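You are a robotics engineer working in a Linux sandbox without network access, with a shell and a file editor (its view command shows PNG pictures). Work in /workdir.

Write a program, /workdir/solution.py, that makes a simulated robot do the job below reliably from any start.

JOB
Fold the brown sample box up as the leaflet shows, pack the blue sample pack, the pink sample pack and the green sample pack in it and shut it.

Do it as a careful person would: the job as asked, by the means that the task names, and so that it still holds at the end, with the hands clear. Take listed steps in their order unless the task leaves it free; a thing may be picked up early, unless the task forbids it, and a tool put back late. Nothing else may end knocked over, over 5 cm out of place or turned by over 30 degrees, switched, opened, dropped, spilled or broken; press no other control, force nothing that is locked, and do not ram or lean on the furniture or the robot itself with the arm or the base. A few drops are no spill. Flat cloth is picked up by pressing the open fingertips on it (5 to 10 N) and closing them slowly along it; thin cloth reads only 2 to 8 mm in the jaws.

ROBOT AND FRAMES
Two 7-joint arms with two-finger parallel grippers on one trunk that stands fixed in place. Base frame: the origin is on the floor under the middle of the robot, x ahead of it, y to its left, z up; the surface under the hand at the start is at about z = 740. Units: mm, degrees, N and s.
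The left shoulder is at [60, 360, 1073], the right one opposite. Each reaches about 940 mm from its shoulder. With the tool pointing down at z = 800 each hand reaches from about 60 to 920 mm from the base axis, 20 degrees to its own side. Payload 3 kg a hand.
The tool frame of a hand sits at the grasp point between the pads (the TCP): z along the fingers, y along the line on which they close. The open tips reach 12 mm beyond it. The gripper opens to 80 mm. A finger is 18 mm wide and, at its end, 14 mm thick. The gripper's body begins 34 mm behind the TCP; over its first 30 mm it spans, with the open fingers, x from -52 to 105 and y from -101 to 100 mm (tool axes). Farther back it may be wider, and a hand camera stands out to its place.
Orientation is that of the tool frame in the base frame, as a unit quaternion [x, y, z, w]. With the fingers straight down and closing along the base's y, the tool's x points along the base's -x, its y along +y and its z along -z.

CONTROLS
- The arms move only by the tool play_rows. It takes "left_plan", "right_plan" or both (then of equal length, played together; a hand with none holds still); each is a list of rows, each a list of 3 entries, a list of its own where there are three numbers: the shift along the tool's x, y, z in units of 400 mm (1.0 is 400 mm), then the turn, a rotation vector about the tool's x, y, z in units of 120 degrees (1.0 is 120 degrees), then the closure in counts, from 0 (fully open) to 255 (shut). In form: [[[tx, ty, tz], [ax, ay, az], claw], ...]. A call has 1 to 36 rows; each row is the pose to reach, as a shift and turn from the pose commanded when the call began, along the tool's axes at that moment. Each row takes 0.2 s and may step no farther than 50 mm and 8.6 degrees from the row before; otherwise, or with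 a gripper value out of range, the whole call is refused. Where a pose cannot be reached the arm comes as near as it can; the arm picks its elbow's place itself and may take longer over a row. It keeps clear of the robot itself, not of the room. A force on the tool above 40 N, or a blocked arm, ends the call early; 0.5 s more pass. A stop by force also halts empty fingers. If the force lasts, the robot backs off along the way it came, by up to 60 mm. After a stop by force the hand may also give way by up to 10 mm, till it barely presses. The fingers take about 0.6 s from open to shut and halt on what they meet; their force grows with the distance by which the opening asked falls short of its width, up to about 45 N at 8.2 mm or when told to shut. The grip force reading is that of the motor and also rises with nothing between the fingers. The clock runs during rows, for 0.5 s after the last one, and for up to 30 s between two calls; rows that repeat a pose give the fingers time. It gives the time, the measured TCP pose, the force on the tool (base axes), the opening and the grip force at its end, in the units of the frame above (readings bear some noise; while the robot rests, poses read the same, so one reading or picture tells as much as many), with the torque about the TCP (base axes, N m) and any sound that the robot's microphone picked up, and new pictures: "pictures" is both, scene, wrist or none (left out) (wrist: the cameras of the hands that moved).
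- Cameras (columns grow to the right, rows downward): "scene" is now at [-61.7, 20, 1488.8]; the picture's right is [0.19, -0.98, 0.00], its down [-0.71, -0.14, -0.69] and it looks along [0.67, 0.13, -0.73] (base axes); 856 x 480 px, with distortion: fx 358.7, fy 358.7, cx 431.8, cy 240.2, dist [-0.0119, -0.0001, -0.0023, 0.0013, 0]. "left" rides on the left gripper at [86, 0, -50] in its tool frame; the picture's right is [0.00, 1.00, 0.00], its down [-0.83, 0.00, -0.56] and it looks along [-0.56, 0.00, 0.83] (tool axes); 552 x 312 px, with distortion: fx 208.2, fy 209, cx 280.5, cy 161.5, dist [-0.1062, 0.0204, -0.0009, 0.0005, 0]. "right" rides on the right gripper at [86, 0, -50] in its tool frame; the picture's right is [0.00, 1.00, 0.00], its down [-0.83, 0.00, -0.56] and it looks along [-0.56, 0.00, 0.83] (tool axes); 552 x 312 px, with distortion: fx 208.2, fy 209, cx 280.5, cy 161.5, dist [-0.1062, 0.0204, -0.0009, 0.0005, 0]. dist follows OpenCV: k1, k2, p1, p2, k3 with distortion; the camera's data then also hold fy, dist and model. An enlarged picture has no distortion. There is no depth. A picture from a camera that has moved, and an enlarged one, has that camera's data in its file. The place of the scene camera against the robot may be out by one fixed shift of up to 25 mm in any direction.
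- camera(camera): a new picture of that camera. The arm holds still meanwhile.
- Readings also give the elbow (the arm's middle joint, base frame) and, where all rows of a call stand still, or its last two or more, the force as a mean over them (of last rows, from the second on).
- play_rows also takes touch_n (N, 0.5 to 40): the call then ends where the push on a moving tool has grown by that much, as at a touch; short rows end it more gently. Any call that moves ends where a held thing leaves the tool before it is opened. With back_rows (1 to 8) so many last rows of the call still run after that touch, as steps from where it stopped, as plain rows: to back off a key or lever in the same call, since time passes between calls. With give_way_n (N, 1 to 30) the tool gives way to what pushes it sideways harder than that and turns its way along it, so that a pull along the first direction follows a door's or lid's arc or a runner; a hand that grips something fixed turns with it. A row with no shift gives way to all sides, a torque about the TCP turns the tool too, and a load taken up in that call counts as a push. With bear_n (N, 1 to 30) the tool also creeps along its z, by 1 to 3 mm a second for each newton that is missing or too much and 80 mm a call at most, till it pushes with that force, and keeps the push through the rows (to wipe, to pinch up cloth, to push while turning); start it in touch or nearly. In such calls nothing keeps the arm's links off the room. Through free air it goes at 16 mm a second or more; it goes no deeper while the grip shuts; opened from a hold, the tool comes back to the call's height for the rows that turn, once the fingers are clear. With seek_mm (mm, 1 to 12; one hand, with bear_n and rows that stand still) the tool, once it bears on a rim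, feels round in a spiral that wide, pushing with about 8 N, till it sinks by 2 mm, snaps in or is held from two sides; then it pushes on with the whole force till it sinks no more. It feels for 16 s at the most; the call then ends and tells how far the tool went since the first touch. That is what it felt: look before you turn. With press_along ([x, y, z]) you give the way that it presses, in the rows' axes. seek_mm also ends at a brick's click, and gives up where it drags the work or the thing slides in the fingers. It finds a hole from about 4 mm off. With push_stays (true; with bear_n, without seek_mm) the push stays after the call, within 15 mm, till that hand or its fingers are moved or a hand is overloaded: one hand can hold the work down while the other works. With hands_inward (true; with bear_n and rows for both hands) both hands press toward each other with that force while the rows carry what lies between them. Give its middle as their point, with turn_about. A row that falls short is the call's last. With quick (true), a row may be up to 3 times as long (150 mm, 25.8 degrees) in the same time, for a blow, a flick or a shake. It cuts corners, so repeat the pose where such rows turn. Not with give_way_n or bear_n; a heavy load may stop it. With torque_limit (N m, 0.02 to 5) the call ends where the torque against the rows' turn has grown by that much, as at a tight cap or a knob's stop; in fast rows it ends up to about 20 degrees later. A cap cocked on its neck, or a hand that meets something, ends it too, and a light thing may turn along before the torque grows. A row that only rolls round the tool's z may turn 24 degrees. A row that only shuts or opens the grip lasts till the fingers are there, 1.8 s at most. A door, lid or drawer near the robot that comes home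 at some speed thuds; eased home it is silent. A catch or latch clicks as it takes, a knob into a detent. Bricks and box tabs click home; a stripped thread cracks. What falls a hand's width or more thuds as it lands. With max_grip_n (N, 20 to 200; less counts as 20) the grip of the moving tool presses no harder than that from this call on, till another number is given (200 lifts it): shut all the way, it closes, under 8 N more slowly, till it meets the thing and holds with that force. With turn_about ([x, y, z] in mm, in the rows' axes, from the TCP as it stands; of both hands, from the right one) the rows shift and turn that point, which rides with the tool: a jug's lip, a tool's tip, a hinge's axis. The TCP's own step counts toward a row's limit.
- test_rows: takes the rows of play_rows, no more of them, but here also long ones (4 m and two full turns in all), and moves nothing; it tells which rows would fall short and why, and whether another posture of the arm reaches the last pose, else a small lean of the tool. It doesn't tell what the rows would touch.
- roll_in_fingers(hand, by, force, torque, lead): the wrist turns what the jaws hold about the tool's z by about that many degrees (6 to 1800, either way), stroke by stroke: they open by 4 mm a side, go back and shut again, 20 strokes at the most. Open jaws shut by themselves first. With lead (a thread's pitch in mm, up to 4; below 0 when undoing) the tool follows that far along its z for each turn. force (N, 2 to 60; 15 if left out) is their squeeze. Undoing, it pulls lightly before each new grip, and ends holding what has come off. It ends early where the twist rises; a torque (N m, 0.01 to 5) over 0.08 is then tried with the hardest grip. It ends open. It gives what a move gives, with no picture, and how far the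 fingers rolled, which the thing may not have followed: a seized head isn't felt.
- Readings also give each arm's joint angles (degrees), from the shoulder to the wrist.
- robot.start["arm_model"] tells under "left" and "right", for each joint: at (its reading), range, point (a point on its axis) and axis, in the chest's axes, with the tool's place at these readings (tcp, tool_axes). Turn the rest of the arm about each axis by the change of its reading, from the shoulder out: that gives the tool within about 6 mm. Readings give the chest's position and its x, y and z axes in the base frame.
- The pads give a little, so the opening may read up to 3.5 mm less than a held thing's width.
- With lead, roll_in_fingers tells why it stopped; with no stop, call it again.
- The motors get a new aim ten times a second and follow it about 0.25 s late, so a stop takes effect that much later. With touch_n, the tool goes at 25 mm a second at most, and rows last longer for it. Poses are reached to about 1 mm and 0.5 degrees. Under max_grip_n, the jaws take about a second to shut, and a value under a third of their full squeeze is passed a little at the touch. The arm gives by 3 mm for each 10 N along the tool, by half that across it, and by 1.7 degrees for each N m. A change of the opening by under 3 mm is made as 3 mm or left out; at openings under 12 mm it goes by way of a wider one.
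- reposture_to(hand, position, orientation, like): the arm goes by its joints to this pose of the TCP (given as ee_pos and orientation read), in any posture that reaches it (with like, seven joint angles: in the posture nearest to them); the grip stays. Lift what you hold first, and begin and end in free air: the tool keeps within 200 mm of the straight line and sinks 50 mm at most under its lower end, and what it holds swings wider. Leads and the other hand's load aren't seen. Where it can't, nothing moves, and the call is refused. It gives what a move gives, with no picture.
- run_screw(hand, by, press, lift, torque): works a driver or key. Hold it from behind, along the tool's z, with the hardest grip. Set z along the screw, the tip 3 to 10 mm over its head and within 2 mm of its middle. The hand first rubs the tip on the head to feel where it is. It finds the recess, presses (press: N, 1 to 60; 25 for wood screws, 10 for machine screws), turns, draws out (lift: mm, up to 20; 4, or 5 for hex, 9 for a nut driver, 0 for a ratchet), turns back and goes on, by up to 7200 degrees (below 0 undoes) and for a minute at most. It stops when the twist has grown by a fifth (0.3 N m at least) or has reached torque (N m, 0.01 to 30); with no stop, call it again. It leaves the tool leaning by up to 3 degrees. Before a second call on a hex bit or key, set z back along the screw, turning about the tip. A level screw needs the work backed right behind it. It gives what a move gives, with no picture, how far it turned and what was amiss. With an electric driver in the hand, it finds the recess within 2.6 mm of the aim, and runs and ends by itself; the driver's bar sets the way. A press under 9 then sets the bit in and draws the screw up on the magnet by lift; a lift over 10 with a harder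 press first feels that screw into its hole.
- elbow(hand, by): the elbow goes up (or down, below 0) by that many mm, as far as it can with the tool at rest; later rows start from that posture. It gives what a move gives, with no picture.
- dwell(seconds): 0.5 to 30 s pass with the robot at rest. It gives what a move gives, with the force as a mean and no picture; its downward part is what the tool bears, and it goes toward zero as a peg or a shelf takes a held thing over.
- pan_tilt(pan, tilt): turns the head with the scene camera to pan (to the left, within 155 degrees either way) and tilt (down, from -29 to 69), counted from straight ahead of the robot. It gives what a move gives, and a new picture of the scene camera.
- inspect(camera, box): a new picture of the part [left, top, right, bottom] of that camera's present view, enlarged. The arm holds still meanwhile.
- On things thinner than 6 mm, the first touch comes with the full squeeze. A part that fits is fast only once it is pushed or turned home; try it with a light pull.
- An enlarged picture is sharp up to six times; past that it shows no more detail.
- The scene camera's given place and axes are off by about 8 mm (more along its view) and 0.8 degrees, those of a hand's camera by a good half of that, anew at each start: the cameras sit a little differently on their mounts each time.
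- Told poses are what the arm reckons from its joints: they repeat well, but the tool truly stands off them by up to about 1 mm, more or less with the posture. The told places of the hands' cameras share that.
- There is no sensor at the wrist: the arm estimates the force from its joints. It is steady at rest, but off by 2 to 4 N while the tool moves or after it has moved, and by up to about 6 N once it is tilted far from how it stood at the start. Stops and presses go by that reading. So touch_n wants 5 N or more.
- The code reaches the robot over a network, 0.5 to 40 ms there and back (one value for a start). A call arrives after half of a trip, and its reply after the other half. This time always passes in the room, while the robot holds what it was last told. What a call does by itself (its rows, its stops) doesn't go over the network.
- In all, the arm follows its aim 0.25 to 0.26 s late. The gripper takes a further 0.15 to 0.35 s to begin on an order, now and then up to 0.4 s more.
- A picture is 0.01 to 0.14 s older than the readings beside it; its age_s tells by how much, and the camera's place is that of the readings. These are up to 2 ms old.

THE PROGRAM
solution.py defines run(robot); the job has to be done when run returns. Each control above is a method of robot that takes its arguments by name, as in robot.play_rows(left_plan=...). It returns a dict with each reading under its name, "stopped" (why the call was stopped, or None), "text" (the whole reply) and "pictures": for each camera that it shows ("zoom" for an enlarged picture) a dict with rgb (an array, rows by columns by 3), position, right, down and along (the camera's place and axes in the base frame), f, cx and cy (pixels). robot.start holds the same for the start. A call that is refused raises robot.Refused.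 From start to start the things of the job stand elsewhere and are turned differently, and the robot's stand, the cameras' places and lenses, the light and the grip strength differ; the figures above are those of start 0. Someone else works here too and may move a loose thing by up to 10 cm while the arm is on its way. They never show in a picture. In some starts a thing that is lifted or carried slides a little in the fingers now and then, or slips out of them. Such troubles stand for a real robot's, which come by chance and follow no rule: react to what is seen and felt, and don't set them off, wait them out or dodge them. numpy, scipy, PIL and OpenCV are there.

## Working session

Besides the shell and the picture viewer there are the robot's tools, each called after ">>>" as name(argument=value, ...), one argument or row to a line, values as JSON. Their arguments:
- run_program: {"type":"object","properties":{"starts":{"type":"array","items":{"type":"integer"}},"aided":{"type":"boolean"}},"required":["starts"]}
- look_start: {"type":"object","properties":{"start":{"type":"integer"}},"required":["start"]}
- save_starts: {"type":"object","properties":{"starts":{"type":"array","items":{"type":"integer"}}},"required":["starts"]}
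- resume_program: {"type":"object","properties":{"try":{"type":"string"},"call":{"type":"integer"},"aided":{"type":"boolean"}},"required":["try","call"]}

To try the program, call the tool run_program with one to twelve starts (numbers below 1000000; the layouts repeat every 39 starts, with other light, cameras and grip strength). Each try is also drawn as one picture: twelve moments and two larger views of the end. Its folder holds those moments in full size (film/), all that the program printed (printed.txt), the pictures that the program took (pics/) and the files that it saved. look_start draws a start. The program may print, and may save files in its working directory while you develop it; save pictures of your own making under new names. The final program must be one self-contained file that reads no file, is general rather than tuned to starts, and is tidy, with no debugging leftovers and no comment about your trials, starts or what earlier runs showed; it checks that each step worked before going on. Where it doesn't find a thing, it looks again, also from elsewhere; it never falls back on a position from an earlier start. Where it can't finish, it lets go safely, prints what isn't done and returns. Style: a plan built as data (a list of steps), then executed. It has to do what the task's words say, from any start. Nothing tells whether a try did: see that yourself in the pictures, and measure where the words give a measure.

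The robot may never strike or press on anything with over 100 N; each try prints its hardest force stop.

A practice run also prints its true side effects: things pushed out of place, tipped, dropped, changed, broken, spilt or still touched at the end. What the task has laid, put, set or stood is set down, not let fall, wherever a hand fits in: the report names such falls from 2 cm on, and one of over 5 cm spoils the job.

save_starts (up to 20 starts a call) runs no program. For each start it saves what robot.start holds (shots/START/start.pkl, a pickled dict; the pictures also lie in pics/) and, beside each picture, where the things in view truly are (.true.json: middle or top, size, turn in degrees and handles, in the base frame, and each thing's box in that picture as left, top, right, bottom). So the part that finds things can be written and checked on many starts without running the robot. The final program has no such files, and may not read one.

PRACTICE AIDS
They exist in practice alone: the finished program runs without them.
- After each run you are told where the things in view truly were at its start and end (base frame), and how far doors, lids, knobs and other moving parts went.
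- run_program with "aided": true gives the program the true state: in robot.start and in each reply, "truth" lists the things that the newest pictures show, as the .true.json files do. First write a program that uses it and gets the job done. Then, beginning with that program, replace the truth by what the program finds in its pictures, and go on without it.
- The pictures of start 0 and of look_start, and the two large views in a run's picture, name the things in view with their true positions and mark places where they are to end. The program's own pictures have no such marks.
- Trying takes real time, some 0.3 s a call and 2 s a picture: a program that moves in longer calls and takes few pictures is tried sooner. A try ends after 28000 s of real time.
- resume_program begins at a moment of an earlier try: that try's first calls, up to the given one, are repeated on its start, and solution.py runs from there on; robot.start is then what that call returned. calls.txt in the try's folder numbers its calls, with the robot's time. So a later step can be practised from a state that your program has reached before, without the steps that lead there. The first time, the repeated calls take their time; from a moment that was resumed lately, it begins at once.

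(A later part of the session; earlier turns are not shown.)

```bash
cd /workdir && cat src/b_eyes.py
```

```text
# ------------------------------------------------------------------------- model of the box

def mirrored(outline):
    return [(-x, y) for x, y in outline]


def symmetric(half):
    return half + mirrored(half[::-1])


def both_sides(name, parent, outline):
    """A pair of panels; {} in the parent's name stands for the side."""
    return {f'{side} {name}': (parent.format(side), points)
            for side, points in (('near', outline), ('far', mirrored(outline)))}


# Each panel's parent and its outline on the flat blank, from one end of its crease to the other.
OUTLINES = {
    'floor': (None, symmetric([(91.5, -81.6), (91.5, 81.6)])),
    **both_sides('side', 'floor', [(91.5, -78.2), (139.6, -78.2), (139.6, 78.2), (91.5, 78.2)]),
    **both_sides('front ear', '{} side', [(95, -78.2), (95, -139), (127.7, -139), (137.7, -119), (137.7, -78.2)]),
    **both_sides('back ear', '{} side', [(95, 78.2), (95, 134), (127.7, 134), (137.7, 114), (137.7, 78.2)]),
    'front wall': ('floor', symmetric([(93, -81.6), (93, -129.7)])),
    'wall top': ('front wall', symmetric([(88.5, -129.7), (88.5, -136.5)])),
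    'inner wall': ('wall top', symmetric([(88.5, -136.5), (86, -184.5)])),
    'back wall': ('floor', symmetric([(91.5, 81.6), (91.5, 129.7)])),
    'lid': ('back wall', symmetric([(87, 129.7), (87, 282.7)])),
    **both_sides('wing', 'lid', [(87, 133.5), (101, 141), (116, 158), (127, 180), (127, 262), (87, 276)]),
    'flap': ('lid', symmetric([(83, 282.7), (70.5, 322)])),
}


class Panel:
    """A convex piece of the blank, in the box frame as it lies flat."""

    def __init__(self, parent, outline):
        points = np.array([(x, y, CARD / 2) for x, y in outline])
        edges = np.roll(points, -1, axis=0) - points
        normals = np.cross(edges, UP) / np.linalg.norm(edges, axis=1, keepdims=True)
        self.normals = normals * np.sign(normals[0] @ (points[0] - points.mean(0)))
        self.limits = (self.normals * points).sum(1)
        self.parent, self.hinge = parent, points[0]
        self.axis = np.cross(UP, self.normals[-1])
        self.corners = np.concatenate([points - UP * CARD / 2, points + UP * CARD / 2])
        samples = [(start + unit(edge) * way, normal) for start, edge, normal in zip(points, edges, self.normals)
                   for way in np.arange(RIM_STEP / 2, np.linalg.norm(edge), RIM_STEP)]
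        self.rim, self.outward = map(np.array, zip(*samples))

    def contains(self, points):
        return (points @ self.normals.T < self.limits).all(1)

    def rim_clear_of(self, panels, distance):
        """The points of the rim, and their normals, that have none of these panels so far beyond them."""
        free = ~np.any([panel.contains(self.rim + self.outward * distance) for panel in panels], axis=0)
        return self.rim[free], self.outward[free]


RIM_STEP = 2.5
PANELS = {name: Panel(*entry) for name, entry in OUTLINES.items()}
HINGES = list(PANELS)[1:]
CUT_EDGES = {name: panel.rim_clear_of([p for n, p in PANELS.items() if n == panel.parent or p.parent == name], 0.3)
             for name, panel in PANELS.items()}
BLANK_OUTLINE = [np.concatenate(part) for part in zip(*(p.rim_clear_of(PANELS.values(), 9) for p in PANELS.values()))]


def placed_panels(box, angles):
    """Turn and shift that take each panel from the flat blank to the base frame."""
    places = {'floor': (box.R, box.origin)}
    for name in HINGES:
        panel = PANELS[name]
        (R, shift), fold = places[panel.parent], turn(panel.axis, angles[name])
        places[name] = R @ fold, shift + R @ (panel.hinge - fold @ panel.hinge)
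    return places


def solids(places):
    return [PANELS[name].corners @ R.T + shift for name, (R, shift) in places.items()]


def visible_cut_edges(places, eye):
    """Points on the cut edges that can be seen from eye, and how squarely each one is seen."""
    points = np.concatenate([CUT_EDGES[name][0] @ R.T + shift for name, (R, shift) in places.items()])
    normals = np.concatenate([CUT_EDGES[name][1] @ R.T for name, (R, _) in places.items()])
    rays = (eye - points) / np.linalg.norm(eye - points, axis=1, keepdims=True)
    facing = (rays * normals).sum(1)
    points, rays, facing = points[facing > 0], rays[facing > 0], facing[facing > 0]
    for name, (R, shift) in places.items():
        start, way = (points - shift) @ R, rays @ R
        length = (CARD / 2 - start[:, 2]) / (way[:, 2] + 1e-9)
        facing[(length > 0.5) & PANELS[name].contains(start + way * length[:, None])] = 0
    return points, facing


class Pack(Frame):
    """A pack with the middle of its underside so far over the table, and one end raised by pitch."""

    def __init__(self, x, y, yaw, underside=0.0, pitch=0.0):
        super().__init__(x, y, yaw)
        self.underside, self.pitch = underside, pitch

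    def corners(self):
        signs = [(a, b, c) for a in (-1, 1) for b in (-1, 1) for c in (-1, 1)]
        corners = signs * (vec(*PACK) / 2 - 0.7) @ turn((0, 1, 0), self.pitch)
        return self.to_base(corners + UP * (self.underside + PACK[2] / 2))


# ---------------------------------------------------------------------------------- pictures

# A tint is a pair of log colour ratios, which shade and exposure leave alone; these count from the table's.
TINT_AXES = np.array([(0.75, 1), (-1, 0), (0.25, -1)], np.float32)
TABLE_TINT = (-0.06, 0.02)
TINTS = {'table': (0, 0), 'card': (0.12, 0.5), 'blue': (-0.11, -0.52), 'pink': (0.32, 0.22), 'green': (-0.24, -0.09)}

GRID = 4.0       # mm per cell in a map of the table
MAP_X, MAP_Y = np.meshgrid(np.arange(150, 1100, GRID), np.arange(-900, 750, GRID), indexing='ij')


def sample(image, pixels, outside=0.0):
    pixels = np.asarray(pixels, np.float32)
    grid = pixels if pixels.ndim == 3 else pixels[None]
    return cv2.remap(image, grid, None, cv2.INTER_LINEAR, borderValue=outside).reshape(pixels.shape[:-1] + image.shape[2:])


def filled(shape, outlines):
    """A mask of the convex hulls of these sets of pixels."""
    mask = np.zeros(shape, np.uint8)
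    for pixels in outlines:
        cv2.fillConvexPoly(mask, cv2.convexHull((np.clip(pixels, -4000, 4000) * 16).astype(np.int32)), 1, shift=4)
    return mask


def disc(radius):
    return cv2.getStructuringElement(cv2.MORPH_ELLIPSE, (2 * radius + 1,) * 2)


def climb(score, start, steps, halvings=3):
    """Searches along one value after the other, in ever smaller steps; gives the best values and their score."""
    values, best = np.array(start, float), score(start)
    for level in range(halvings + 1):
        for _ in range(6):
            before = best
            for step in np.diag(steps)[np.flatnonzero(steps)] / 2 ** level:
                for sign in (1, -1):
                    while (trial := score(values + sign * step)) > best:
                        values, best = values + sign * step, trial
            if best == before:
                break
    return values, best


class Camera:
    """What is learnt about a camera: how it sits on its mount (shift, then turn) and the tint it gives the table."""

    def __init__(self, spread):
        self.spread, self.error, self.tint = np.repeat(spread, 3), np.zeros(6), vec(*TABLE_TINT)


class View:
    """A picture without distortion, and the camera that took it."""

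    def __init__(self, picture, camera):
        self.camera, rgb = camera, picture['rgb']
        self.K = np.array([(picture['f'], 0, picture['cx']), (0, picture.get('fy', picture['f']), picture['cy']), (0, 0, 1)])
        if 'dist' in picture:
            rgb = cv2.undistort(rgb, self.K, vec(*picture['dist']))
        self.told_place = vec(*picture['position'])
        self.told_axes = np.column_stack([picture[axis] for axis in ('right', 'down', 'along')])
        levels = np.log(cv2.GaussianBlur(rgb.astype(np.float32), (0, 0), 0.8) + 4)
        self.shape, self.light, self.tint = rgb.shape[:2], levels.mean(2), levels @ TINT_AXES
        self.correct(camera.error)

    def correct(self, error):
        self.eye = self.told_place + self.told_axes @ error[:3]
        self.axes = self.told_axes @ Rotation.from_rotvec(np.radians(error[3:])).as_matrix()

    def project(self, points):
        rays = (points - self.eye) @ self.axes @ self.K.T
        return rays[..., :2] / np.maximum(rays[..., 2:], 1)

    def on_level(self, rays, height):
        return self.eye + rays * (TABLE + height - self.eye[2]) / np.minimum(rays[..., 2:], -1e-3)

    def points_at(self, pixels, height):
        return self.on_level(np.insert(pixels, 2, 1, axis=-1) @ np.linalg.inv(self.K).T @ self.axes.T, height)

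    def from_above(self, image, height=0):
        return sample(image, self.project(np.dstack([MAP_X, MAP_Y, np.full_like(MAP_X, TABLE + height)])))

    def likeness(self, name):
        """From 1 for pixels of this tint to -1 for those of another one."""
        tint = self.tint - self.camera.tint.astype(np.float32)
        off = {n: np.hypot(tint[..., 0] - a, tint[..., 1] - b) for n, (a, b) in TINTS.items()}
        own, size = off.pop(name), np.hypot(*TINTS[name])
        rival = np.minimum(np.min(list(off.values()), axis=0), size)
        return np.clip((rival - own) / size * 1.6, -1, 1).astype(np.float32)

    def covered(self, bodies):
        return filled(self.shape, [self.project(corners) for corners in bodies])


# ---------------------------------------------------------------------------- finding the box

def search_table(view, angles, near, yaws):
    """Where on the table a box of this shape covers most card, to a few mm and degrees, and what share."""
    half = int(360 / GRID)
    card = np.pad(view.from_above(view.likeness('card')), half)
    found = []
    for yaw in yaws:
        shadows = [view.on_level(corners - view.eye, 0) - near.origin
                   for corners in solids(placed_panels(Frame(near.x, near.y, yaw), angles))]
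        stencil = filled((2 * half + 1,) * 2, [points[:, 1::-1] / GRID + half for points in shadows])
        _, score, _, (column, line) = cv2.minMaxLoc(cv2.matchTemplate(card, stencil.astype(np.float32), cv2.TM_CCORR))
        found.append((score - abs(wrap(yaw - near.yaw)), Frame(MAP_X[line, column], MAP_Y[line, column], yaw),
                      score / stencil.sum()))
    return max(found, key=lambda entry: entry[0])[1:]


Fit = namedtuple('Fit', 'score box angles')


class BoxMatcher:
    """Scores a box against an enlarged picture: card within its outline, dotted flutes along its cut edges."""

    def __init__(self, view):
        self.view, self.card = view, view.likeness('card')
        xx, yy, xy = (cv2.Sobel(view.light, cv2.CV_32F, *order) for order in ((2, 0), (0, 2), (1, 1)))
        dots = cv2.GaussianBlur(np.sqrt(np.abs(xx * yy - xy * xy)), (0, 0), 1.3)
        self.flutes = np.minimum(dots, 0.4) * cv2.dilate((self.card > 0).astype(np.uint8), disc(3)) - 0.08

    def score(self, box, angles):
        places = placed_panels(box, angles)
        mask = self.view.covered(solids(places))
        points, facing = visible_cut_edges(places, self.view.eye)
        edges = sample(self.flutes, self.view.project(points)) @ np.minimum(2 * facing, 1)
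        return cv2.mean(self.card, mask)[0] * cv2.countNonZero(mask) + 80 * edges

    def refine(self, box, angles, names, step):
        def unpack(values):
            return Frame(*values[:3]), {**angles, **dict(zip(names, values[3:]))}

        values, score = climb(lambda v: self.score(*unpack(v)), [box.x, box.y, box.yaw] + [angles[n] for n in names],
                              step * vec(1, 1, 0.5, *[1.5] * len(names)), 2)
        return Fit(score, *unpack(values))

    def fit(self, box, angles, loose):
        """Each loose panel is tried at all angles, and taken to be at another one only for a clear gain."""
        score, box, angles = self.refine(box, angles, [], 3)
        for name in loose:
            trials = [{**angles, name: angle} for angle in np.arange(0, 112, 2.5)]
            gains = [self.score(box, trial) - 4 * min(abs(trial[name] - angles[name]), 20) for trial in trials]
            if max(gains) > score:
                angles = trials[np.argmax(gains)]
                score = self.score(box, angles)
        return self.refine(box, angles, loose, 1.5)


def outline_in(view, blank, reach_px):
    """Points of the flat blank's outline, with the place and the normal of the edge that the view shows for each."""
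    points, outward = BLANK_OUTLINE
    hidden_face = ((view.eye - blank.to_base(points)) * (outward @ blank.R.T)).sum(1) < 0
    points = points + UP * CARD / 2 * hidden_face[:, None]
    pixels = view.project(blank.to_base(points))
    along = view.project(blank.to_base(points + np.cross(UP, outward))) - pixels
    normals = along[:, ::-1] * (1, -1) / np.linalg.norm(along, axis=1, keepdims=True)
    normals *= np.sign(((view.project(blank.to_base(points + outward)) - pixels) * normals).sum(1, keepdims=True))
    ways = np.linspace(-reach_px, reach_px, 41)
    profiles = sample(view.likeness('card'), pixels[:, None] + ways[:, None] * normals[:, None], np.nan)
    clean = (profiles[:, :5].mean(1) > 0.4) & (profiles[:, -5:].mean(1) < -0.4) & np.isfinite(profiles).all(1)
    edge = pixels + normals * reach_px * profiles.mean(1, keepdims=True)
    return points[clean], edge[clean], normals[clean]


def calibrate(views, blanks):
    """Finds the blank's place and each camera's error together, from the outline in all the views."""
    cameras = list(dict.fromkeys(view.camera for view in views))
    spread = np.concatenate([camera.spread for camera in cameras])

    def misses(values):
        blank, errors = Frame(*values[:3]), dict(zip(cameras, values[3:].reshape(-1, 6)))
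        found = [values[3:] / spread]
        for view, (points, edge, normals) in zip(views, outlines):
            view.correct(errors[view.camera])
            off = ((view.project(blank.to_base(points)) - edge) * normals).sum(1)
            found.append(0.5 * off / (1 + off ** 2) ** 0.25)
        return np.concatenate(found)

    values = np.concatenate([(blanks[-1].x, blanks[-1].y, blanks[-1].yaw)] + [camera.error for camera in cameras])
    for reach_px in (9, 5, 4):
        outlines = [outline_in(view, blank, reach_px) for view, blank in zip(views, blanks)]
        values = least_squares(misses, values).x
        miss = np.sqrt(np.mean(misses(values) ** 2))
        blanks = [Frame(*values[:3])] * len(views)
    for camera, error in zip(cameras, values[3:].reshape(-1, 6)):
        camera.error = error
    return blanks[0] if miss < 0.4 and min(len(points) for points, _, _ in outlines) > 100 else None


def bare_table(view):
    """The cells of the map that show the table, which is greener than what is round it."""
    redness = view.from_above(view.tint[..., 0] - np.float32(view.camera.tint[0]) - 0.03)
    return cv2.GaussianBlur(redness, (0, 0), 1.0) < -0.002


def table_edges(table):
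    """x of the table's front edge and y of its left one."""
    xs, ys = MAP_X[:, 0], MAP_Y[0]
    share = table[:, (ys > -600) & (ys < 280)].mean(1)
    steps = (share[6:] - share[:-6])[xs[3:-3] < 650]
    front = xs[3 + np.argmax(np.convolve(steps, np.ones(5), 'same'))] + 12     # its front face is in view too
    share = table[(xs > front + 10) & (xs < front + 300)].mean(0)
    steps = (share[:-6] - share[6:]) * (ys[3:-3] > 150)
    return front, ys[3 + np.argmax(np.convolve(steps, np.ones(5), 'same'))]


# -------------------------------------------------------------------------- finding the packs

def pack_patches(view, allowed, height=PACK[2]):
    """For each colour, the hull of the patch at an allowed place that has the most of it."""
    patches, taken = {}, np.zeros(view.shape, np.uint8)
    for colour in ('pink', 'green', 'blue'):       # blue comes last: all labels have a blue band
        likeness = view.likeness(colour)
        pixels = cv2.medianBlur(((likeness > 0) & (taken == 0)).astype(np.uint8), 3)
        _, labels, stats, _ = cv2.connectedComponentsWithStats(cv2.dilate(pixels, disc(6)))
        most = 450       # mm2
        for label in np.flatnonzero(stats[1:, cv2.CC_STAT_AREA] > 250) + 1:
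            patch = (labels == label) & (pixels > 0)
            hull = cv2.convexHull(np.argwhere(patch)[:, ::-1].astype(np.float32))[:, 0]
            points, fill = view.points_at(hull, height), likeness[patch].sum() / max(cv2.contourArea(hull), 1)
            area = cv2.contourArea(points[:, :2].astype(np.float32))
            if fill > 0.15 and most < area * fill and area < 15000 and allowed(points.mean(0)):
                most, patches[colour] = area * fill, hull
        if colour in patches:
            taken |= cv2.dilate(filled(view.shape, [patches[colour]]), disc(1))
    return patches


def rough_pack(view, patch, underside=0):
    (x, y), (a, b), angle = cv2.minAreaRect(view.points_at(patch, underside + 13)[:, :2].astype(np.float32))
    return Pack(x, y, angle if a > b else angle + 90, underside)


class Sighting:
    """A pack's patch in a view; hidden marks where something nearer may cover more of it."""

    def __init__(self, view, patch, hidden=0):
        inside = filled(view.shape, [patch])
        self.view, self.area = view, inside.sum()
        self.worth = cv2.GaussianBlur(np.where(inside, 1, hidden - 1.0).astype(np.float32), (0, 0), 1.0)

    def score(self, pack):
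        mask = self.view.covered([pack.corners()])
        return cv2.mean(self.worth, mask)[0] * cv2.countNonZero(mask) / self.area


def fit_pack(sightings, guess, steps):
    """Lays the pack's outline on its patches; steps are along it, across it, in yaw, in height and in pitch."""
    def unpack(values):
        return Pack(*guess.to_base((*values[:2], 0))[:2], *values[2:])

    values, score = climb(lambda v: np.mean([sighting.score(unpack(v)) for sighting in sightings]),
                          (0, 0, guess.yaw, guess.underside, guess.pitch), steps)
    return unpack(values), score


# -------------------------------------------------------------------------------------- eyes

class Eyes:
    """Keeps track of the table, the box and the packs."""

    def __init__(self, arms):
        self.arms = arms
        self.cameras = {'scene': Camera((15, 0.8)), 'left': Camera((4, 0.45)), 'right': Camera((4, 0.45))}
        self.edge = self.left = self.box = None     # the table's front edge and left edge, the box frame
        self.obstacles = None                       # points taken up by the leaflet, or beyond the table
        self.angles, self.packs, self.sightings = dict.fromkeys(HINGES, 0.0), {}, {}
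        self.window = self.card_seen = None         # the last close look at the box

    def view(self, camera):
        return View(self.arms.call('camera', camera=camera)['pictures'][camera], self.cameras[camera])

    def enlarged(self):
        return View(self.arms.call('inspect', camera='scene', box=self.window)['pictures']['zoom'], self.cameras['scene'])

    def close_look(self, wide, bodies):
        pixels = wide.project(np.concatenate(bodies))
        size = np.array([250, 140])
        corner = np.clip((pixels.min(0) + pixels.max(0) - size) / 2, 0, wide.shape[::-1] - size).astype(int)
        self.window = [*corner.tolist(), *(corner + size).tolist()]
        view = self.enlarged()
        self.card_seen = cv2.dilate((view.likeness('card') > -0.3).astype(np.uint8), disc(2))
        return view

    def box_in_place(self):
        """A box that has been moved shows card where there was none."""
        fresh = ((self.enlarged().likeness('card') > 0.4) & (self.card_seen == 0)).astype(np.uint8)
        return cv2.morphologyEx(fresh, cv2.MORPH_OPEN, disc(1)).sum() < 200

    def view_from_above(self, hand, target, bearing):
        """The hand's camera looks at target from this bearing, as far as the arm reaches."""
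        way = target[:2] + 110 * heading(bearing) - SHOULDER[hand]
        place = SHOULDER[hand] + unit(way) * min(np.linalg.norm(way), 740)
        self.arms.travel({hand: Pose(vec(*place, TABLE + 240), axes(-UP, vec(*(place - target[:2]), 0)), 80)}, 240)
        self.arms.wait(0.5)
        return self.view(hand)

    def find_blank(self):
        for pan in (-4, -4, -35, 25):
            wide = View(self.arms.call('pan_tilt', pan=pan, tilt=48)['pictures']['scene'], self.cameras['scene'])
            blank, share = search_table(wide, self.angles, Frame(600, -100, 180), range(0, 360, 3))
            if share > 0.5:
                return wide, blank
        raise Trouble('the flat box is nowhere to be seen')

    def survey(self):
        """Finds the flat blank, and learns the cameras' errors by looking at it from several sides."""
        for _ in range(3):
            wide, rough = self.find_blank()
            views = [self.close_look(wide, solids(placed_panels(rough, self.angles)))]
            for hand, bearings in (('right', (290, 225, 160)), ('left', (110, 190))):
                views += [self.view_from_above(hand, rough.to_base((0, 70, 0)), bearing) for bearing in bearings]
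                self.arms.park(hand)
            if self.box_in_place():
                blanks = [search_table(view, self.angles, rough, rough.yaw + np.arange(-4, 5))[0] for view in views]
                for view, blank in zip(views, blanks):
                    card = view.covered(solids(placed_panels(blank, self.angles))) > 0
                    view.camera.tint = np.median(view.tint[card], axis=0) - TINTS['card']
                self.box = calibrate(views, blanks)
                if self.box:
                    return self.map_table()
        raise Trouble('the views of the flat box do not agree')

    def map_table(self):
        view = self.view('scene')
        table = bare_table(view)
        self.edge, self.left = table_edges(table)
        self.look()
        bodies = solids(placed_panels(self.box, self.angles)) + [pack.corners() for pack in self.packs.values()]
        known = view.from_above(cv2.dilate(view.covered(bodies), disc(2))) > 0
        unknown = (~table & ~known & (MAP_X > self.edge + 100)).astype(np.uint8)
        large = cv2.morphologyEx(unknown, cv2.MORPH_OPEN, disc(10)) > 0
        self.obstacles = np.column_stack([MAP_X[large], MAP_Y[large]])

    def look(self, shapes=()):
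        """Measures the box and the packs anew; shapes are the angles that some panels may have got to."""
        wide = self.view('scene')
        loose = [name for name in HINGES if shapes and all(name in shape for shape in shapes)]
        if self.angles['back wall'] > 10 and not loose:
            loose = ['back wall']      # it sags under the lid's weight
        guesses = [{**self.angles, **shape} for shape in ({}, *shapes)]
        found = [search_table(wide, angles, self.box, self.box.yaw + np.arange(-180, 180, 4)) for angles in guesses]
        (box, share), angles = max(zip(found, guesses), key=lambda entry: entry[0][1])
        if share < 0.3:
            raise Trouble('the box is nowhere to be seen')
        close = self.close_look(wide, solids(placed_panels(box, angles)))
        matcher = BoxMatcher(close)
        _, self.box, self.angles = max((matcher.fit(box, angles, loose) for (box, _), angles in zip(found, guesses)),
                                       key=lambda fit: fit.score)
        if self.angles['lid'] < 10:
            self.find_packs(wide, close)

    def on_table(self, point, margin=-35):
        return self.edge + margin < point[0] < self.edge + 560 and -800 < point[1] < self.left - margin

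    def in_tray(self, pack):
        x, y, _ = self.box.to_local(pack.origin)
        return abs(x) < SIDE_X and abs(y) < END_Y

    def lying_flat(self, view, patch):
        return rough_pack(view, patch, CARD * self.in_tray(rough_pack(view, patch)))

    def packs_in(self, view):
        """The packs that lie wholly within the view, taken to lie flat, each with its sighting."""
        def distance(points):
            return np.linalg.norm((points.mean(0) - view.eye)[:2])

        patches, found = pack_patches(view, self.on_table), {}
        walls = [body for body in solids(placed_panels(self.box, self.angles)) if body[:, 2].max() > TABLE + 15]
        rough = {colour: self.lying_flat(view, patch) for colour, patch in patches.items()}
        for colour, patch in patches.items():
            if patch.min() > 3 and (patch.max(0) < np.subtract(view.shape[::-1], 4)).all():
                nearer = [body for body in walls + [pack.corners() for pack in rough.values()]
                          if distance(body) < distance(rough[colour].corners()) - 10]
                sighting = Sighting(view, patch, view.covered(nearer))
                found[colour] = fit_pack([sighting], rough[colour], (4, 4, 4, 0, 0))[0], sighting
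        return found

    def find_packs(self, *views):
        """Later views count for more.  A pack in the tray may be covered; for any other, the left hand looks round."""
        found = {c: (pack, self.sightings[c]) for c, pack in self.packs.items() if self.in_tray(pack)}
        for view in views:
            found.update(self.packs_in(view))
        for x, y, bearing in ((170, 300, 150), (170, 50, 150), (330, 100, 130), (170, -250, 120)):
            if len(found) < len(COLOURS):
                found = {**self.packs_in(self.view_from_above('left', vec(self.edge + x, y), bearing)), **found}
        self.arms.park()
        if len(found) < len(COLOURS):
            raise Trouble(' and '.join(f'the {c} pack' for c in COLOURS if c not in found) + ' cannot be found')
        for colour in COLOURS:
            self.packs[colour], self.sightings[colour] = found[colour]

    def pack_below(self, hand, colour):
        """A pack whose outline is not that of a flat one leans on something; the earlier view then helps."""
        view, last = self.view(hand), self.packs[colour]
        patch = pack_patches(view, lambda point: np.linalg.norm(point - last.origin) < 200).get(colour)
        if patch is None:
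            raise Trouble(f'the {colour} pack is no longer there')
        sighting, start = Sighting(view, patch), rough_pack(view, patch, 25)
        pack, score = fit_pack([sighting], self.lying_flat(view, patch), (4, 4, 4, 0, 0))
        if score < 0.86:
            both = [sighting, self.sightings[colour]]
            fits = [fit_pack(both, Pack(start.x, start.y, yaw, 25, 25), (4,) * 5) for yaw in range(0, 360, 45)]
            raised, better = max(fits, key=lambda fit: fit[1])
            if better > score and raised.underside > pack.underside + 5:
                pack = raised
        self.packs[colour] = pack
        return pack

    def pack_in_hand(self, hand, colour):
        """Where the held pack is; it may have slid along the pads."""
        view, pose = self.view(hand), self.arms.measured(hand)
        held = Pack(*pose.p[:2], np.degrees(np.arctan2(pose.R[1, 0], pose.R[0, 0])), pose.p[2] - TABLE - TIP - GRIP_HEIGHT)
        patch = pack_patches(view, lambda point: True, held.underside + PACK[2] / 2).get(colour)
        if patch is None or self.packs[colour].pitch:
            return held
        return fit_pack([Sighting(view, patch)], held, (6, 0, 0, 0, 0))[0]
```

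```bash
cd /workdir && sed -n 1,400p src/c_job.py
```

```text
# ------------------------------------------------------------------------- poses at the box

def pressing(box, spot, camera, lean=(0, 0), angle=0, height=CARD):
    """Shut fingers standing on the card at spot, the hand leaning toward lean by angle."""
    c, s = heading(angle)
    R = axes(-UP * c - vec(*lean, 0) * s, vec(*camera, 0))
    corners = np.array([R @ vec(a * HALF_PAD, b * FINGER, TIP) for a in (-1, 1) for b in (-1, 1)])
    lowest = corners[corners[:, 2] < corners[:, 2].min() + 0.5].mean(0)
    return Pose(box.to_base(vec(*spot, height) - lowest), box.R @ R, 0)


def across(box, point, lean, gap, camera, x=0):
    """Jaws that close in the box's y-z plane, their tips round point (y, z), leaning to the lid's end."""
    c, s = heading(lean)
    return box.tool(vec(x, *point), vec(0, -s, -c), vec(camera, 0, 0), gap)


def poking(box, point, lean, camera, corner):
    """Shut fingers with one long edge of their tips (corner: 1 front, -1 back) at point (y, z)."""
    c, s = heading(lean)
    front = vec(0, -c, s)
    return box.tool(vec(0, *point) - front * corner * HALF_PAD, vec(0, -s, -c), front * camera)


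def on_lid(wall, lid, along, out=CARD / 2):
    """(y, z) on the lid's outer face, for these angles of the back wall and the lid."""
    return (vec(END_Y, CARD / 2) + WALL * heading(wall) + along * heading(wall + lid)
            + out * heading(wall + lid - 90))


def on_flap(lid, flap, along, out=CARD / 2):
    return on_lid(90, lid, LID, 0) + along * heading(90 + lid + flap) + out * heading(lid + flap)


def on_inner_wall(wall, roll, along):
    """(y, z) on the inner wall's outer face, its two upper creases being bent by roll each."""
    reach = (WALL * heading(wall) + WALL_TOP * heading(wall + roll) + along * heading(wall + 2 * roll)
             + CARD / 2 * heading(wall + 2 * roll - 90))
    return vec(-END_Y - reach[0], CARD / 2 + reach[1])


# A panel that is swung up by the lifter while the other hand holds the card down at spot, leaning
# away by slant.  The lifter cants toward side so that one corner of its tips leads, and leans
# outward as the panel rises (lean: angles of the panel, leans at them).
Crease = namedtuple('Crease', 'lifter hinge outward length side cant lean spot away slant')
NEAR_LEAN, FAR_LEAN = ((40, 90), (0, 20)), ((70, 130), (0, 12))
LEFTWARD, RIGHTWARD = (0, -1), (0, 1)
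CREASES = {
    'near wing': Crease('left', (WING_X, 188), (1, 0), WING, LEFTWARD, 12, NEAR_LEAN, (-45, 265), RIGHTWARD, 12),
    'far wing': Crease('right', (-WING_X, 250), (-1, 0), WING, RIGHTWARD, 12, FAR_LEAN, (35, 180), LEFTWARD, 12),
    'flap': Crease('right', (0, END_Y + WALL + LID), (0, 1), FLAP, (1, 0), 10, ((40, 90), (0, 15)),
                   (0, 170), LEFTWARD, 12),
    'front wall': Crease('left', (0, -END_Y), (0, -1), WALL + WALL_TOP + INNER_WALL, (1, 0), 12, NEAR_LEAN,
                         (0, 35), RIGHTWARD, 0),
}


def facing_side(box):
    return 1 if box.R[0, 0] < 0 else -1


def side_crease(box, side):
    """How a side wall is raised where the blank lies, with each hand keeping to its own side."""
    facing, outward = side == facing_side(box), box.R[:, 0] * side
    lifter = 'left' if outward[1] > (-0.05 if facing else 0.05) else 'right'
    left = np.sign(box.R[1, 1])
    own = left if lifter == 'left' else -left
    shift = left * np.clip(reach('left', box.origin) - 700, 0, 35)
    spot = (-35 * side, shift - 20 * own)
    slant = np.clip((reach(other(lifter), box.to_base((*spot, 0))) - 735) / 2.8, 16, 30)
    return Crease(lifter, (side * SIDE_X, shift + 20 * own), (side, 0), WALL, (0, own), 12,
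                  NEAR_LEAN if facing else FAR_LEAN, spot, (0, -own), slant)


def holding(box, crease):
    camera = np.negative(crease.outward) if crease.slant else (-1, 0)
    return pressing(box, crease.spot, camera, crease.away, crease.slant)


def within_reach(hand, pose):
    """Goes by the wrist, which stands about 205 mm behind the TCP."""
    return reach(hand, pose.p - pose.R[:, 2] * 205) < 770


class Swing:
    """Poses of a fingertip's corner in the plane in which a panel swings about its crease."""

    def __init__(self, box, crease):
        self.box, self.crease = box, crease
        self.hinge, self.out = vec(*crease.hinge, CARD / 2), vec(*crease.outward, 0)

    def at(self, point, lean=0):
        R = axes(-UP, self.out)
        side = np.sign(R[:, 1] @ vec(*self.crease.side, 0))
        R = turn(np.cross(UP, self.out), lean) @ R @ turn(UP, side * 20) @ turn((1, 0, 0), side * self.crease.cant)
        corner = self.hinge + self.out * point[0] + UP * point[1]
        return Pose(self.box.to_base(corner - R @ vec(-HALF_PAD, side * FINGER, TIP)), self.box.R @ R, 0)

    def under(self, angle, short=0):
        """The point of the panel's outer face that lies short of its free edge by so much."""
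        return (self.crease.length - short) * heading(angle) + CARD / 2 * heading(angle - 90)

    def pressed(self, arms):
        """How far the panel holds the lifter back from its aim; a mm is about 2.5 N."""
        return arms.given(self.crease.lifter) @ self.box.R @ self.out

    def pushing(self, angle, bite):
        lean, depth = np.interp(angle, *self.crease.lean), 13
        if angle > 90 - lean:
            return self.at(self.under(angle, depth) + bite * heading(angle + 90), lean)
        point = self.under(angle) - vec(bite, 0) - depth * heading(90 - lean)
        return self.at((point[0], max(point[1], 1.5)), lean)


# ---------------------------------------------------------------------------------- the job

class Job:
    def __init__(self, robot):
        self.arms = Arms(robot)
        self.eyes = Eyes(self.arms)
        self.station = self.berth = None       # where the box is folded, and where it is packed
        self.trouble = ''                      # what went wrong in the last attempt

    # ---- common moves

    def approach(self, goals, height=110):
        """Brings the hands to the box and makes sure that it still is where it was seen."""
        self.arms.travel(goals, height)
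        if not self.eyes.box_in_place():
            raise Trouble('the box has been moved')

    def hold_down(self, hand, pose, force):
        free, self.arms.holder = self.arms.force(hand), hand
        self.arms.go(hand, pose.raised(-force / 3), step=4)
        self.arms.bear(hand, force, free)

    # ---- making room

    def choose_station(self):
        """Within easy reach, with room for the hands behind the box and for the packs to its left."""
        edge, y, (xs, ys) = self.eyes.edge, min(-40, self.eyes.left - 345), self.eyes.obstacles.T
        behind = xs[(ys > y - 330) & (ys < y + 80)].min(initial=MAP_X.max())
        self.station = Frame(np.clip(min(570, behind - 255), edge + 80, edge + 190), y, 180)
        self.berth = Frame(max(self.station.x, edge + 115), y, 180)

    def blank_route(self):
        """Places of the blank on its way; one that lies the wrong way round swings over the front edge."""
        box, route = self.eyes.box, []
        if abs(wrap(box.yaw - 180)) > 75:
            yaws = sweep(wrap(box.yaw), 180, 90)
            route = [Frame(self.eyes.edge + 125, min(box.y, -200), yaw) for yaw in yaws]
        return route + [self.station]

    def work_zone(self):
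        outline = [(s * x, y, 0) for s in (-1, 1) for x, y in ((140, -137), (90, -184), (140, 265), (80, 322))]
        stops = [self.eyes.box] + self.blank_route()
        points = [a.toward(b, k).to_base(outline) for a, b in zip(stops, stops[1:]) for k in np.linspace(0, 1, 6)]
        points.append(self.station.to_base([(40, -205, 0), (-40, -205, 0), (155, -145, 0), (-155, -145, 0)]))
        return np.concatenate(points)

    def packs_in_the_way(self, margin=8):
        zone = self.work_zone()
        return [c for c, pack in self.eyes.packs.items() if clearance(footprint(pack), zone) < margin]

    def free_spot(self, colour):
        """The nearest place for this pack outside the work zone where all packs can still be gripped."""
        def cost(spot):
            return np.linalg.norm(spot.origin - eyes.packs[colour].origin) + 80 * (spot.yaw == 0)

        eyes, zone = self.eyes, self.work_zone()
        others = [pack for c, pack in eyes.packs.items() if c != colour]
        spots = [Pack(x, y, yaw) for yaw in (0, 90) for x in np.arange(eyes.edge + 45, eyes.edge + 350, 15)
                 for y in np.arange(self.station.y + 170, eyes.left - 40, 12)]
        for spot in sorted(spots, key=cost):
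            if (in_upright_reach(spot.origin, 25) and clearance(footprint(spot), zone) > 14
                    and all(clearance(a(spot), b(pack)) > 6 for pack in others
                            for a, b in ((footprint, footprint), (jaws_round, footprint), (footprint, jaws_round)))):
                return spot
        raise Trouble(f'there is no free place for the {colour} pack')

    def lay_aside(self, colour):
        spot = self.free_spot(colour)
        self.pick(colour)
        self.put(colour, spot)

    def clear_packs(self):
        self.lay_aside(min(self.packs_in_the_way(), key=lambda c: reach('left', self.eyes.packs[c].origin)))

    def first_side_in_reach(self):
        box = self.eyes.box
        crease = side_crease(box, facing_side(box))
        return ('out of reach' not in self.trouble
                and within_reach(other(crease.lifter), holding(box, crease))
                and within_reach(crease.lifter, Swing(box, crease).at((crease.length, 0)))
                and within_reach(crease.lifter, Swing(box, crease).pushing(142, 2)))

    def drag_blank(self):
        """Shut fingers press lightly on the flat blank and take it along, though not all the way."""
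        arms, box = self.arms, self.eyes.box
        way = vec(max(self.station.x, self.eyes.edge + 150), self.station.y, TABLE) - box.origin
        way *= min(105 / np.linalg.norm(way), 1.5)
        start = pressing(Frame(*(box.origin - way / 4)[:2], 0), (0, 0), RIGHT_OF_ROBOT)
        self.approach({'right': start.raised(8)})
        self.hold_down('right', start, 5)
        arms.go('right', arms.aim['right'].moved(way), step=3, bear_n=5)
        arms.go('right', start.moved(way).raised(25), step=8)

    def slide_box(self, route):
        """Takes the box by a raised side wall and slides it along the route."""
        def pinch(place, gap):
            wall = vec(side * heading(angle)[0], 0, heading(angle)[1])
            return place.tool(vec(side * SIDE_X, 0, CARD / 2) + wall * 26, -wall, vec(0, camera, 0), gap)

        arms, place = self.arms, self.eyes.box
        side = max((1, -1), key=lambda s: self.eyes.angles[panel(s, 'side')] + 10 * s)
        angle, camera = self.eyes.angles[panel(side, 'side')], 0
        for goal in route:
            best = np.sign(place.toward(goal, 0.5).R[:2, 1] @ RIGHT_OF_ROBOT)
            if best != camera:
                if camera:
                    arms.grip('right', 30)
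                    arms.go('right', arms.aim['right'].raised(40))
                come = arms.travel if camera else self.approach
                camera = best
                come({'right': pinch(place, 30).raised(40)}, 80)
                arms.go('right', pinch(place, 30), step=15)
                arms.grip('right', 0)
            arms.go('right', *[pinch(place.toward(goal, s), 0).raised(1) for s in np.linspace(0, 1, 15)[1:]], step=15)
            place = goal
        arms.grip('right', 30)
        arms.go('right', arms.aim['right'].raised(50))

    # ---- folding

    def raise_edge(self, swing, holder, hold, top):
        """Holds the card down, presses a fingertip's corner against the panel's cut edge and lifts it."""
        def felt_level(point, height):
            """How much higher than thought a surface lies that the fingertip has come to rest on."""
            return arms.measured(lifter).p[2] - swing.at((point, height - CARD / 2)).p[2]

        arms, crease = self.arms, swing.crease
        lifter, start = crease.lifter, crease.length + 6
        overhang = self.eyes.edge - swing.box.to_base(swing.hinge + swing.out * crease.length)[0]
        self.approach({holder: hold.raised(6), lifter: swing.at((start, 4))})
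        free, arms.holder = arms.force(holder), holder
        if abs(overhang) < 18:
            # By the table's edge the fingertip has to pass just over the table: it feels the card's height.
            spot = crease.length - 34
            arms.go(lifter, *[swing.at(point) for point in ((start, 18), (spot, 18), (spot, 4))], step=20)
            arms.go(lifter, swing.at((spot, -0.5)), step=3)
            swing.hinge[2] += felt_level(spot, CARD)
            arms.go(lifter, *[swing.at(point) for point in ((spot, 18), (start, 18), (start, 4))], step=20)
        low = -CARD / 2 + (-1.5 if overhang >= 18 else 0.5 if overhang > -18 else -2)
        arms.move({holder: [hold.raised(-7)], lifter: [swing.at((start, low))]}, step=3)
        arms.bear(holder, 23, free)
        if overhang <= -18:
            # On the table it slides along just touching.
            swing.hinge[2] += felt_level(start, 0)
            arms.go(lifter, *[swing.at((start - way, -CARD / 2 - 0.7)) for way in (0, 2, 4, 6)])
            low = -CARD / 2 - 0.7 - np.clip(felt_level(start, 0) - 0.3, 0, 1.5)
        for bite in (6, 8.5, 11, 13.5):
            arms.go(lifter, swing.at((crease.length - bite, low)), step=2)
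            if swing.pressed(arms) > 4:
                break
        if swing.pressed(arms) < 2:
            raise Trouble('the fingertip has missed the edge')
        swing.hinge += swing.out * (swing.pressed(arms) + 0.7 - bite)
        arms.go(lifter, *[swing.at(swing.under(a, 7) + vec(0, low + CARD / 2 + min(a / 3, 2))) for a in sweep(3, top, 3)])

    def crease(self, name, top, dwell=4):
        """Bends a panel over to the angle top, from where it springs back part of the way."""
        arms, box, angle = self.arms, self.eyes.box, self.eyes.angles[name]
        crease = CREASES.get(name) or side_crease(box, 1 if name == 'near side' else -1)
        lifter, holder, swing, hold = crease.lifter, other(crease.lifter), Swing(box, crease), holding(box, crease)
        first = max(15, angle - 12)
        if angle < 18:
            self.raise_edge(swing, holder, hold, 60)
            if swing.pressed(arms) < 1.2:
                raise Trouble('the fingertip has slipped off the edge')
            height = swing.under(first)[1]
            arms.go(lifter, swing.at(swing.under(45) + vec(10, 4)), swing.at((crease.length + 8, height)),
                    swing.at((crease.length + 5, 1.5)), step=10)
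        else:
            self.approach({holder: hold.raised(6), lifter: swing.pushing(first, -6)})
            self.hold_down(holder, hold, 22)
        arms.go(lifter, *[swing.pushing(a, np.interp(a, (60, 120), (6, 2))) for a in sweep(first, top, 5)])
        arms.wait(dwell)
        back = [swing.pushing(a, 0) for a in np.linspace(top, top * 0.5, 6)]
        arms.move({lifter: back + [back[-1].raised(50)], holder: [arms.aim[holder]] * 6 + [hold.raised(70)]})

    def fold_ears(self, end, enough):
        """Pinches each ear of the front (end -1) or back (1) and rolls it in about its crease."""
        def pinch(side, angle, gap, up=0):
            c, s = heading(self.eyes.angles[panel(side, 'side')] + 3)
            wall, inward = vec(side * c, 0, s), vec(-side * s, 0, c)
            ear = vec(0, end, 0) * heading(angle)[0] + inward * heading(angle)[1]
            return box.tool(vec(side * SIDE_X, end * EAR_Y, CARD / 2) + wall * (26 + up) + ear * 30, -wall, ear, gap)

        arms, box, hand = self.arms, self.eyes.box, 'left' if end < 0 else 'right'
        hold = pressing(box, (0, 190 if end < 0 else -160), (0, -end), (0, -end), 10)
        ears = {side: self.eyes.angles[panel(side, 'front ear' if end < 0 else 'back ear')] for side in (-1, 1)}
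        for k, side in enumerate(side for side in ears if ears[side] < enough):
            start = ears[side]
            if k == 0:
                self.approach({other(hand): hold.raised(6), hand: pinch(side, start, 30, 35)})
                self.hold_down(other(hand), hold, 20)
                arms.go(hand, pinch(side, start, 30), step=15)
            else:
                arms.travel({hand: pinch(side, start, 30)}, 90)
            arms.grip(hand, 0)
            arms.go(hand, *[pinch(side, a, 0) for a in sweep(start, 150, 7.9)[1:]])
            arms.wait(4)
            arms.go(hand, *[pinch(side, a, 0) for a in sweep(150, 90, 7.9)[1:]])
            arms.go(hand, *[pinch(side, 90, 20)] * 3, pinch(side, 90, 20, 50))
        arms.go(other(hand), hold.raised(70))

    def press_back_ears(self, enough):
        """Pushes the back ears further in, so that they stay clear of the back wall."""
        def push(side, angle, off=0):
            c, s = heading(angle)
            point = (vec(side * SIDE_X, EAR_Y) + 40 * vec(-side * s, c) + (CARD / 2 + off) * vec(side * c, s)
                     + vec(-side * FINGER, HALF_PAD))
            return box.tool(vec(*point, 25), -UP, vec(0, 1, 0))

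        arms, box = self.arms, self.eyes.box
        hold = pressing(box, (0, -55), (0, -1), (0, -1), 10)
        ears = {side: self.eyes.angles[panel(side, 'back ear')] for side in (-1, 1)}
        for k, side in enumerate(side for side in ears if ears[side] < enough):
            start = push(side, ears[side], 10)
            if k == 0:
                self.approach({'left': hold.raised(6), 'right': start.raised(35)})
                self.hold_down('left', hold, 20)
            arms.travel({'right': start}, 80)
            arms.go('right', *[push(side, a) for a in sweep(ears[side], 163, 5)])
            arms.go('right', *[push(side, a) for a in sweep(160, 70, 10)])
        arms.move({'left': [hold.raised(80)], 'right': [arms.aim['right'].raised(60)]})

    def lift_front_wall(self):
        arms, box = self.arms, self.eyes.box
        swing, hold = Swing(box, CREASES['front wall']), holding(box, CREASES['front wall'])
        self.raise_edge(swing, 'right', hold, 66)
        arms.go('left', arms.aim['left'].moved(box.R @ vec(0, -75, 5)), step=15)
        arms.go('right', hold.raised(80))

    def roll_front_wall(self):
        """The leading finger raises the front wall and rolls the inner wall over; the palm seats its tabs."""
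        def jaws(point, lean, gap, share=0):
            """Point lies at the leading (share 1) or trailing (-1) pad, or between them."""
            return across(box, point - share * gap / 2 * heading(lean), -lean, gap, 1, x=-45)

        def leading_back(point, lean):
            return jaws(point - FINGER * heading(lean), lean, 44, 1)

        def side_grip(gap, down=0):
            c, s = heading(87)
            wall = vec(c, 0, s)
            return box.tool(vec(SIDE_X, 50, CARD / 2) + wall * (24 - down),
                            -wall * heading(15)[0] - vec(0, heading(15)[1], 0), vec(0, 1, 0), gap)

        arms, box = self.arms, self.eyes.box
        start = min(self.eyes.angles['front wall'], 60)
        if self.eyes.angles['wall top'] < 25:
            path = [leading_back(on_inner_wall(start, 0, INNER_WALL) - vec(14, 12), 0)]
            path += [leading_back(on_inner_wall(a, 0, INNER_WALL) - vec(0, 12), 0) for a in sweep(start, 60, 10)]
            course = [(68, 3, 5), (78, 5, 10), (91, 7, 20)] + [(92, roll, 20) for roll in (12, 17, 22, 27, 33)]
            path += [leading_back(on_inner_wall(wall, roll, 37 + roll / 5), lean) for wall, roll, lean in course]
            path += [jaws(on_inner_wall(91, roll, 36), 20, 44, 1) for roll in (38, 43, 47)]
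        else:
            outer_face = [vec(-END_Y - 2, 0) + 41 * heading(180 - a) for a in sweep(start - 14, 90, 8)]
            path = [jaws(point, 20, 70, -1) for point in outer_face]
            path += [jaws(outer_face[-1], 20, gap, -1) for gap in (62, 53, 44, 44)]
        path += [jaws(vec(-83.5, z), lean, gap, -1) for z, lean, gap in (
            (35, 17, 44), (33, 13, 44), (31, 10, 41), (28, 7, 37), (26, 5, 33), (24, 2, 29), (23, 0, 25),
            (22, 0, 21), (21, 0, 17), (21, 0, 13))]
        self.approach({'right': side_grip(30).raised(40), 'left': path[0].raised(50)}, 150)
        arms.move({'right': [side_grip(30)], 'left': path[:1]}, step=15)
        arms.grip('right', 0)
        free, arms.holder = arms.force('left'), 'right'
        arms.go('right', side_grip(0, 3))
        arms.go('left', *path[1:], step=8)
        # Where the tabs scrape on the floor, a firm squeeze lifts them.  After that the jaws only
        # guide the inner wall: squeezed, it could not slide down.
        upright = partial(jaws, vec(-78.3, 20), 0)
        arms.go('left', *[upright(8.5)] * 4)
        for _ in range(4):
            if arms.width('left') < 10.3:
                break
            for gap in (0, 20, 8.5):
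                arms.go('left', *[upright(gap)] * 4)
        clicks = arms.clicks
        arms.go('left', jaws(vec(-78.3, 4), 0, 8.5), step=4)
        arms.bear('left', 26, free)
        for _ in range(2):
            if arms.clicks < clicks + 2:
                arms.go('left', *[arms.aim['left']] * 18, bear_n=30)
        arms.go('left', *[arms.aim['left'].opened(16)] * 18, bear_n=30)
        arms.go('left', arms.aim['left'].raised(17), step=3)
        arms.grip('left', 40)
        arms.go('left', arms.aim['left'].raised(65), step=15)
        arms.grip('right', 30)
```

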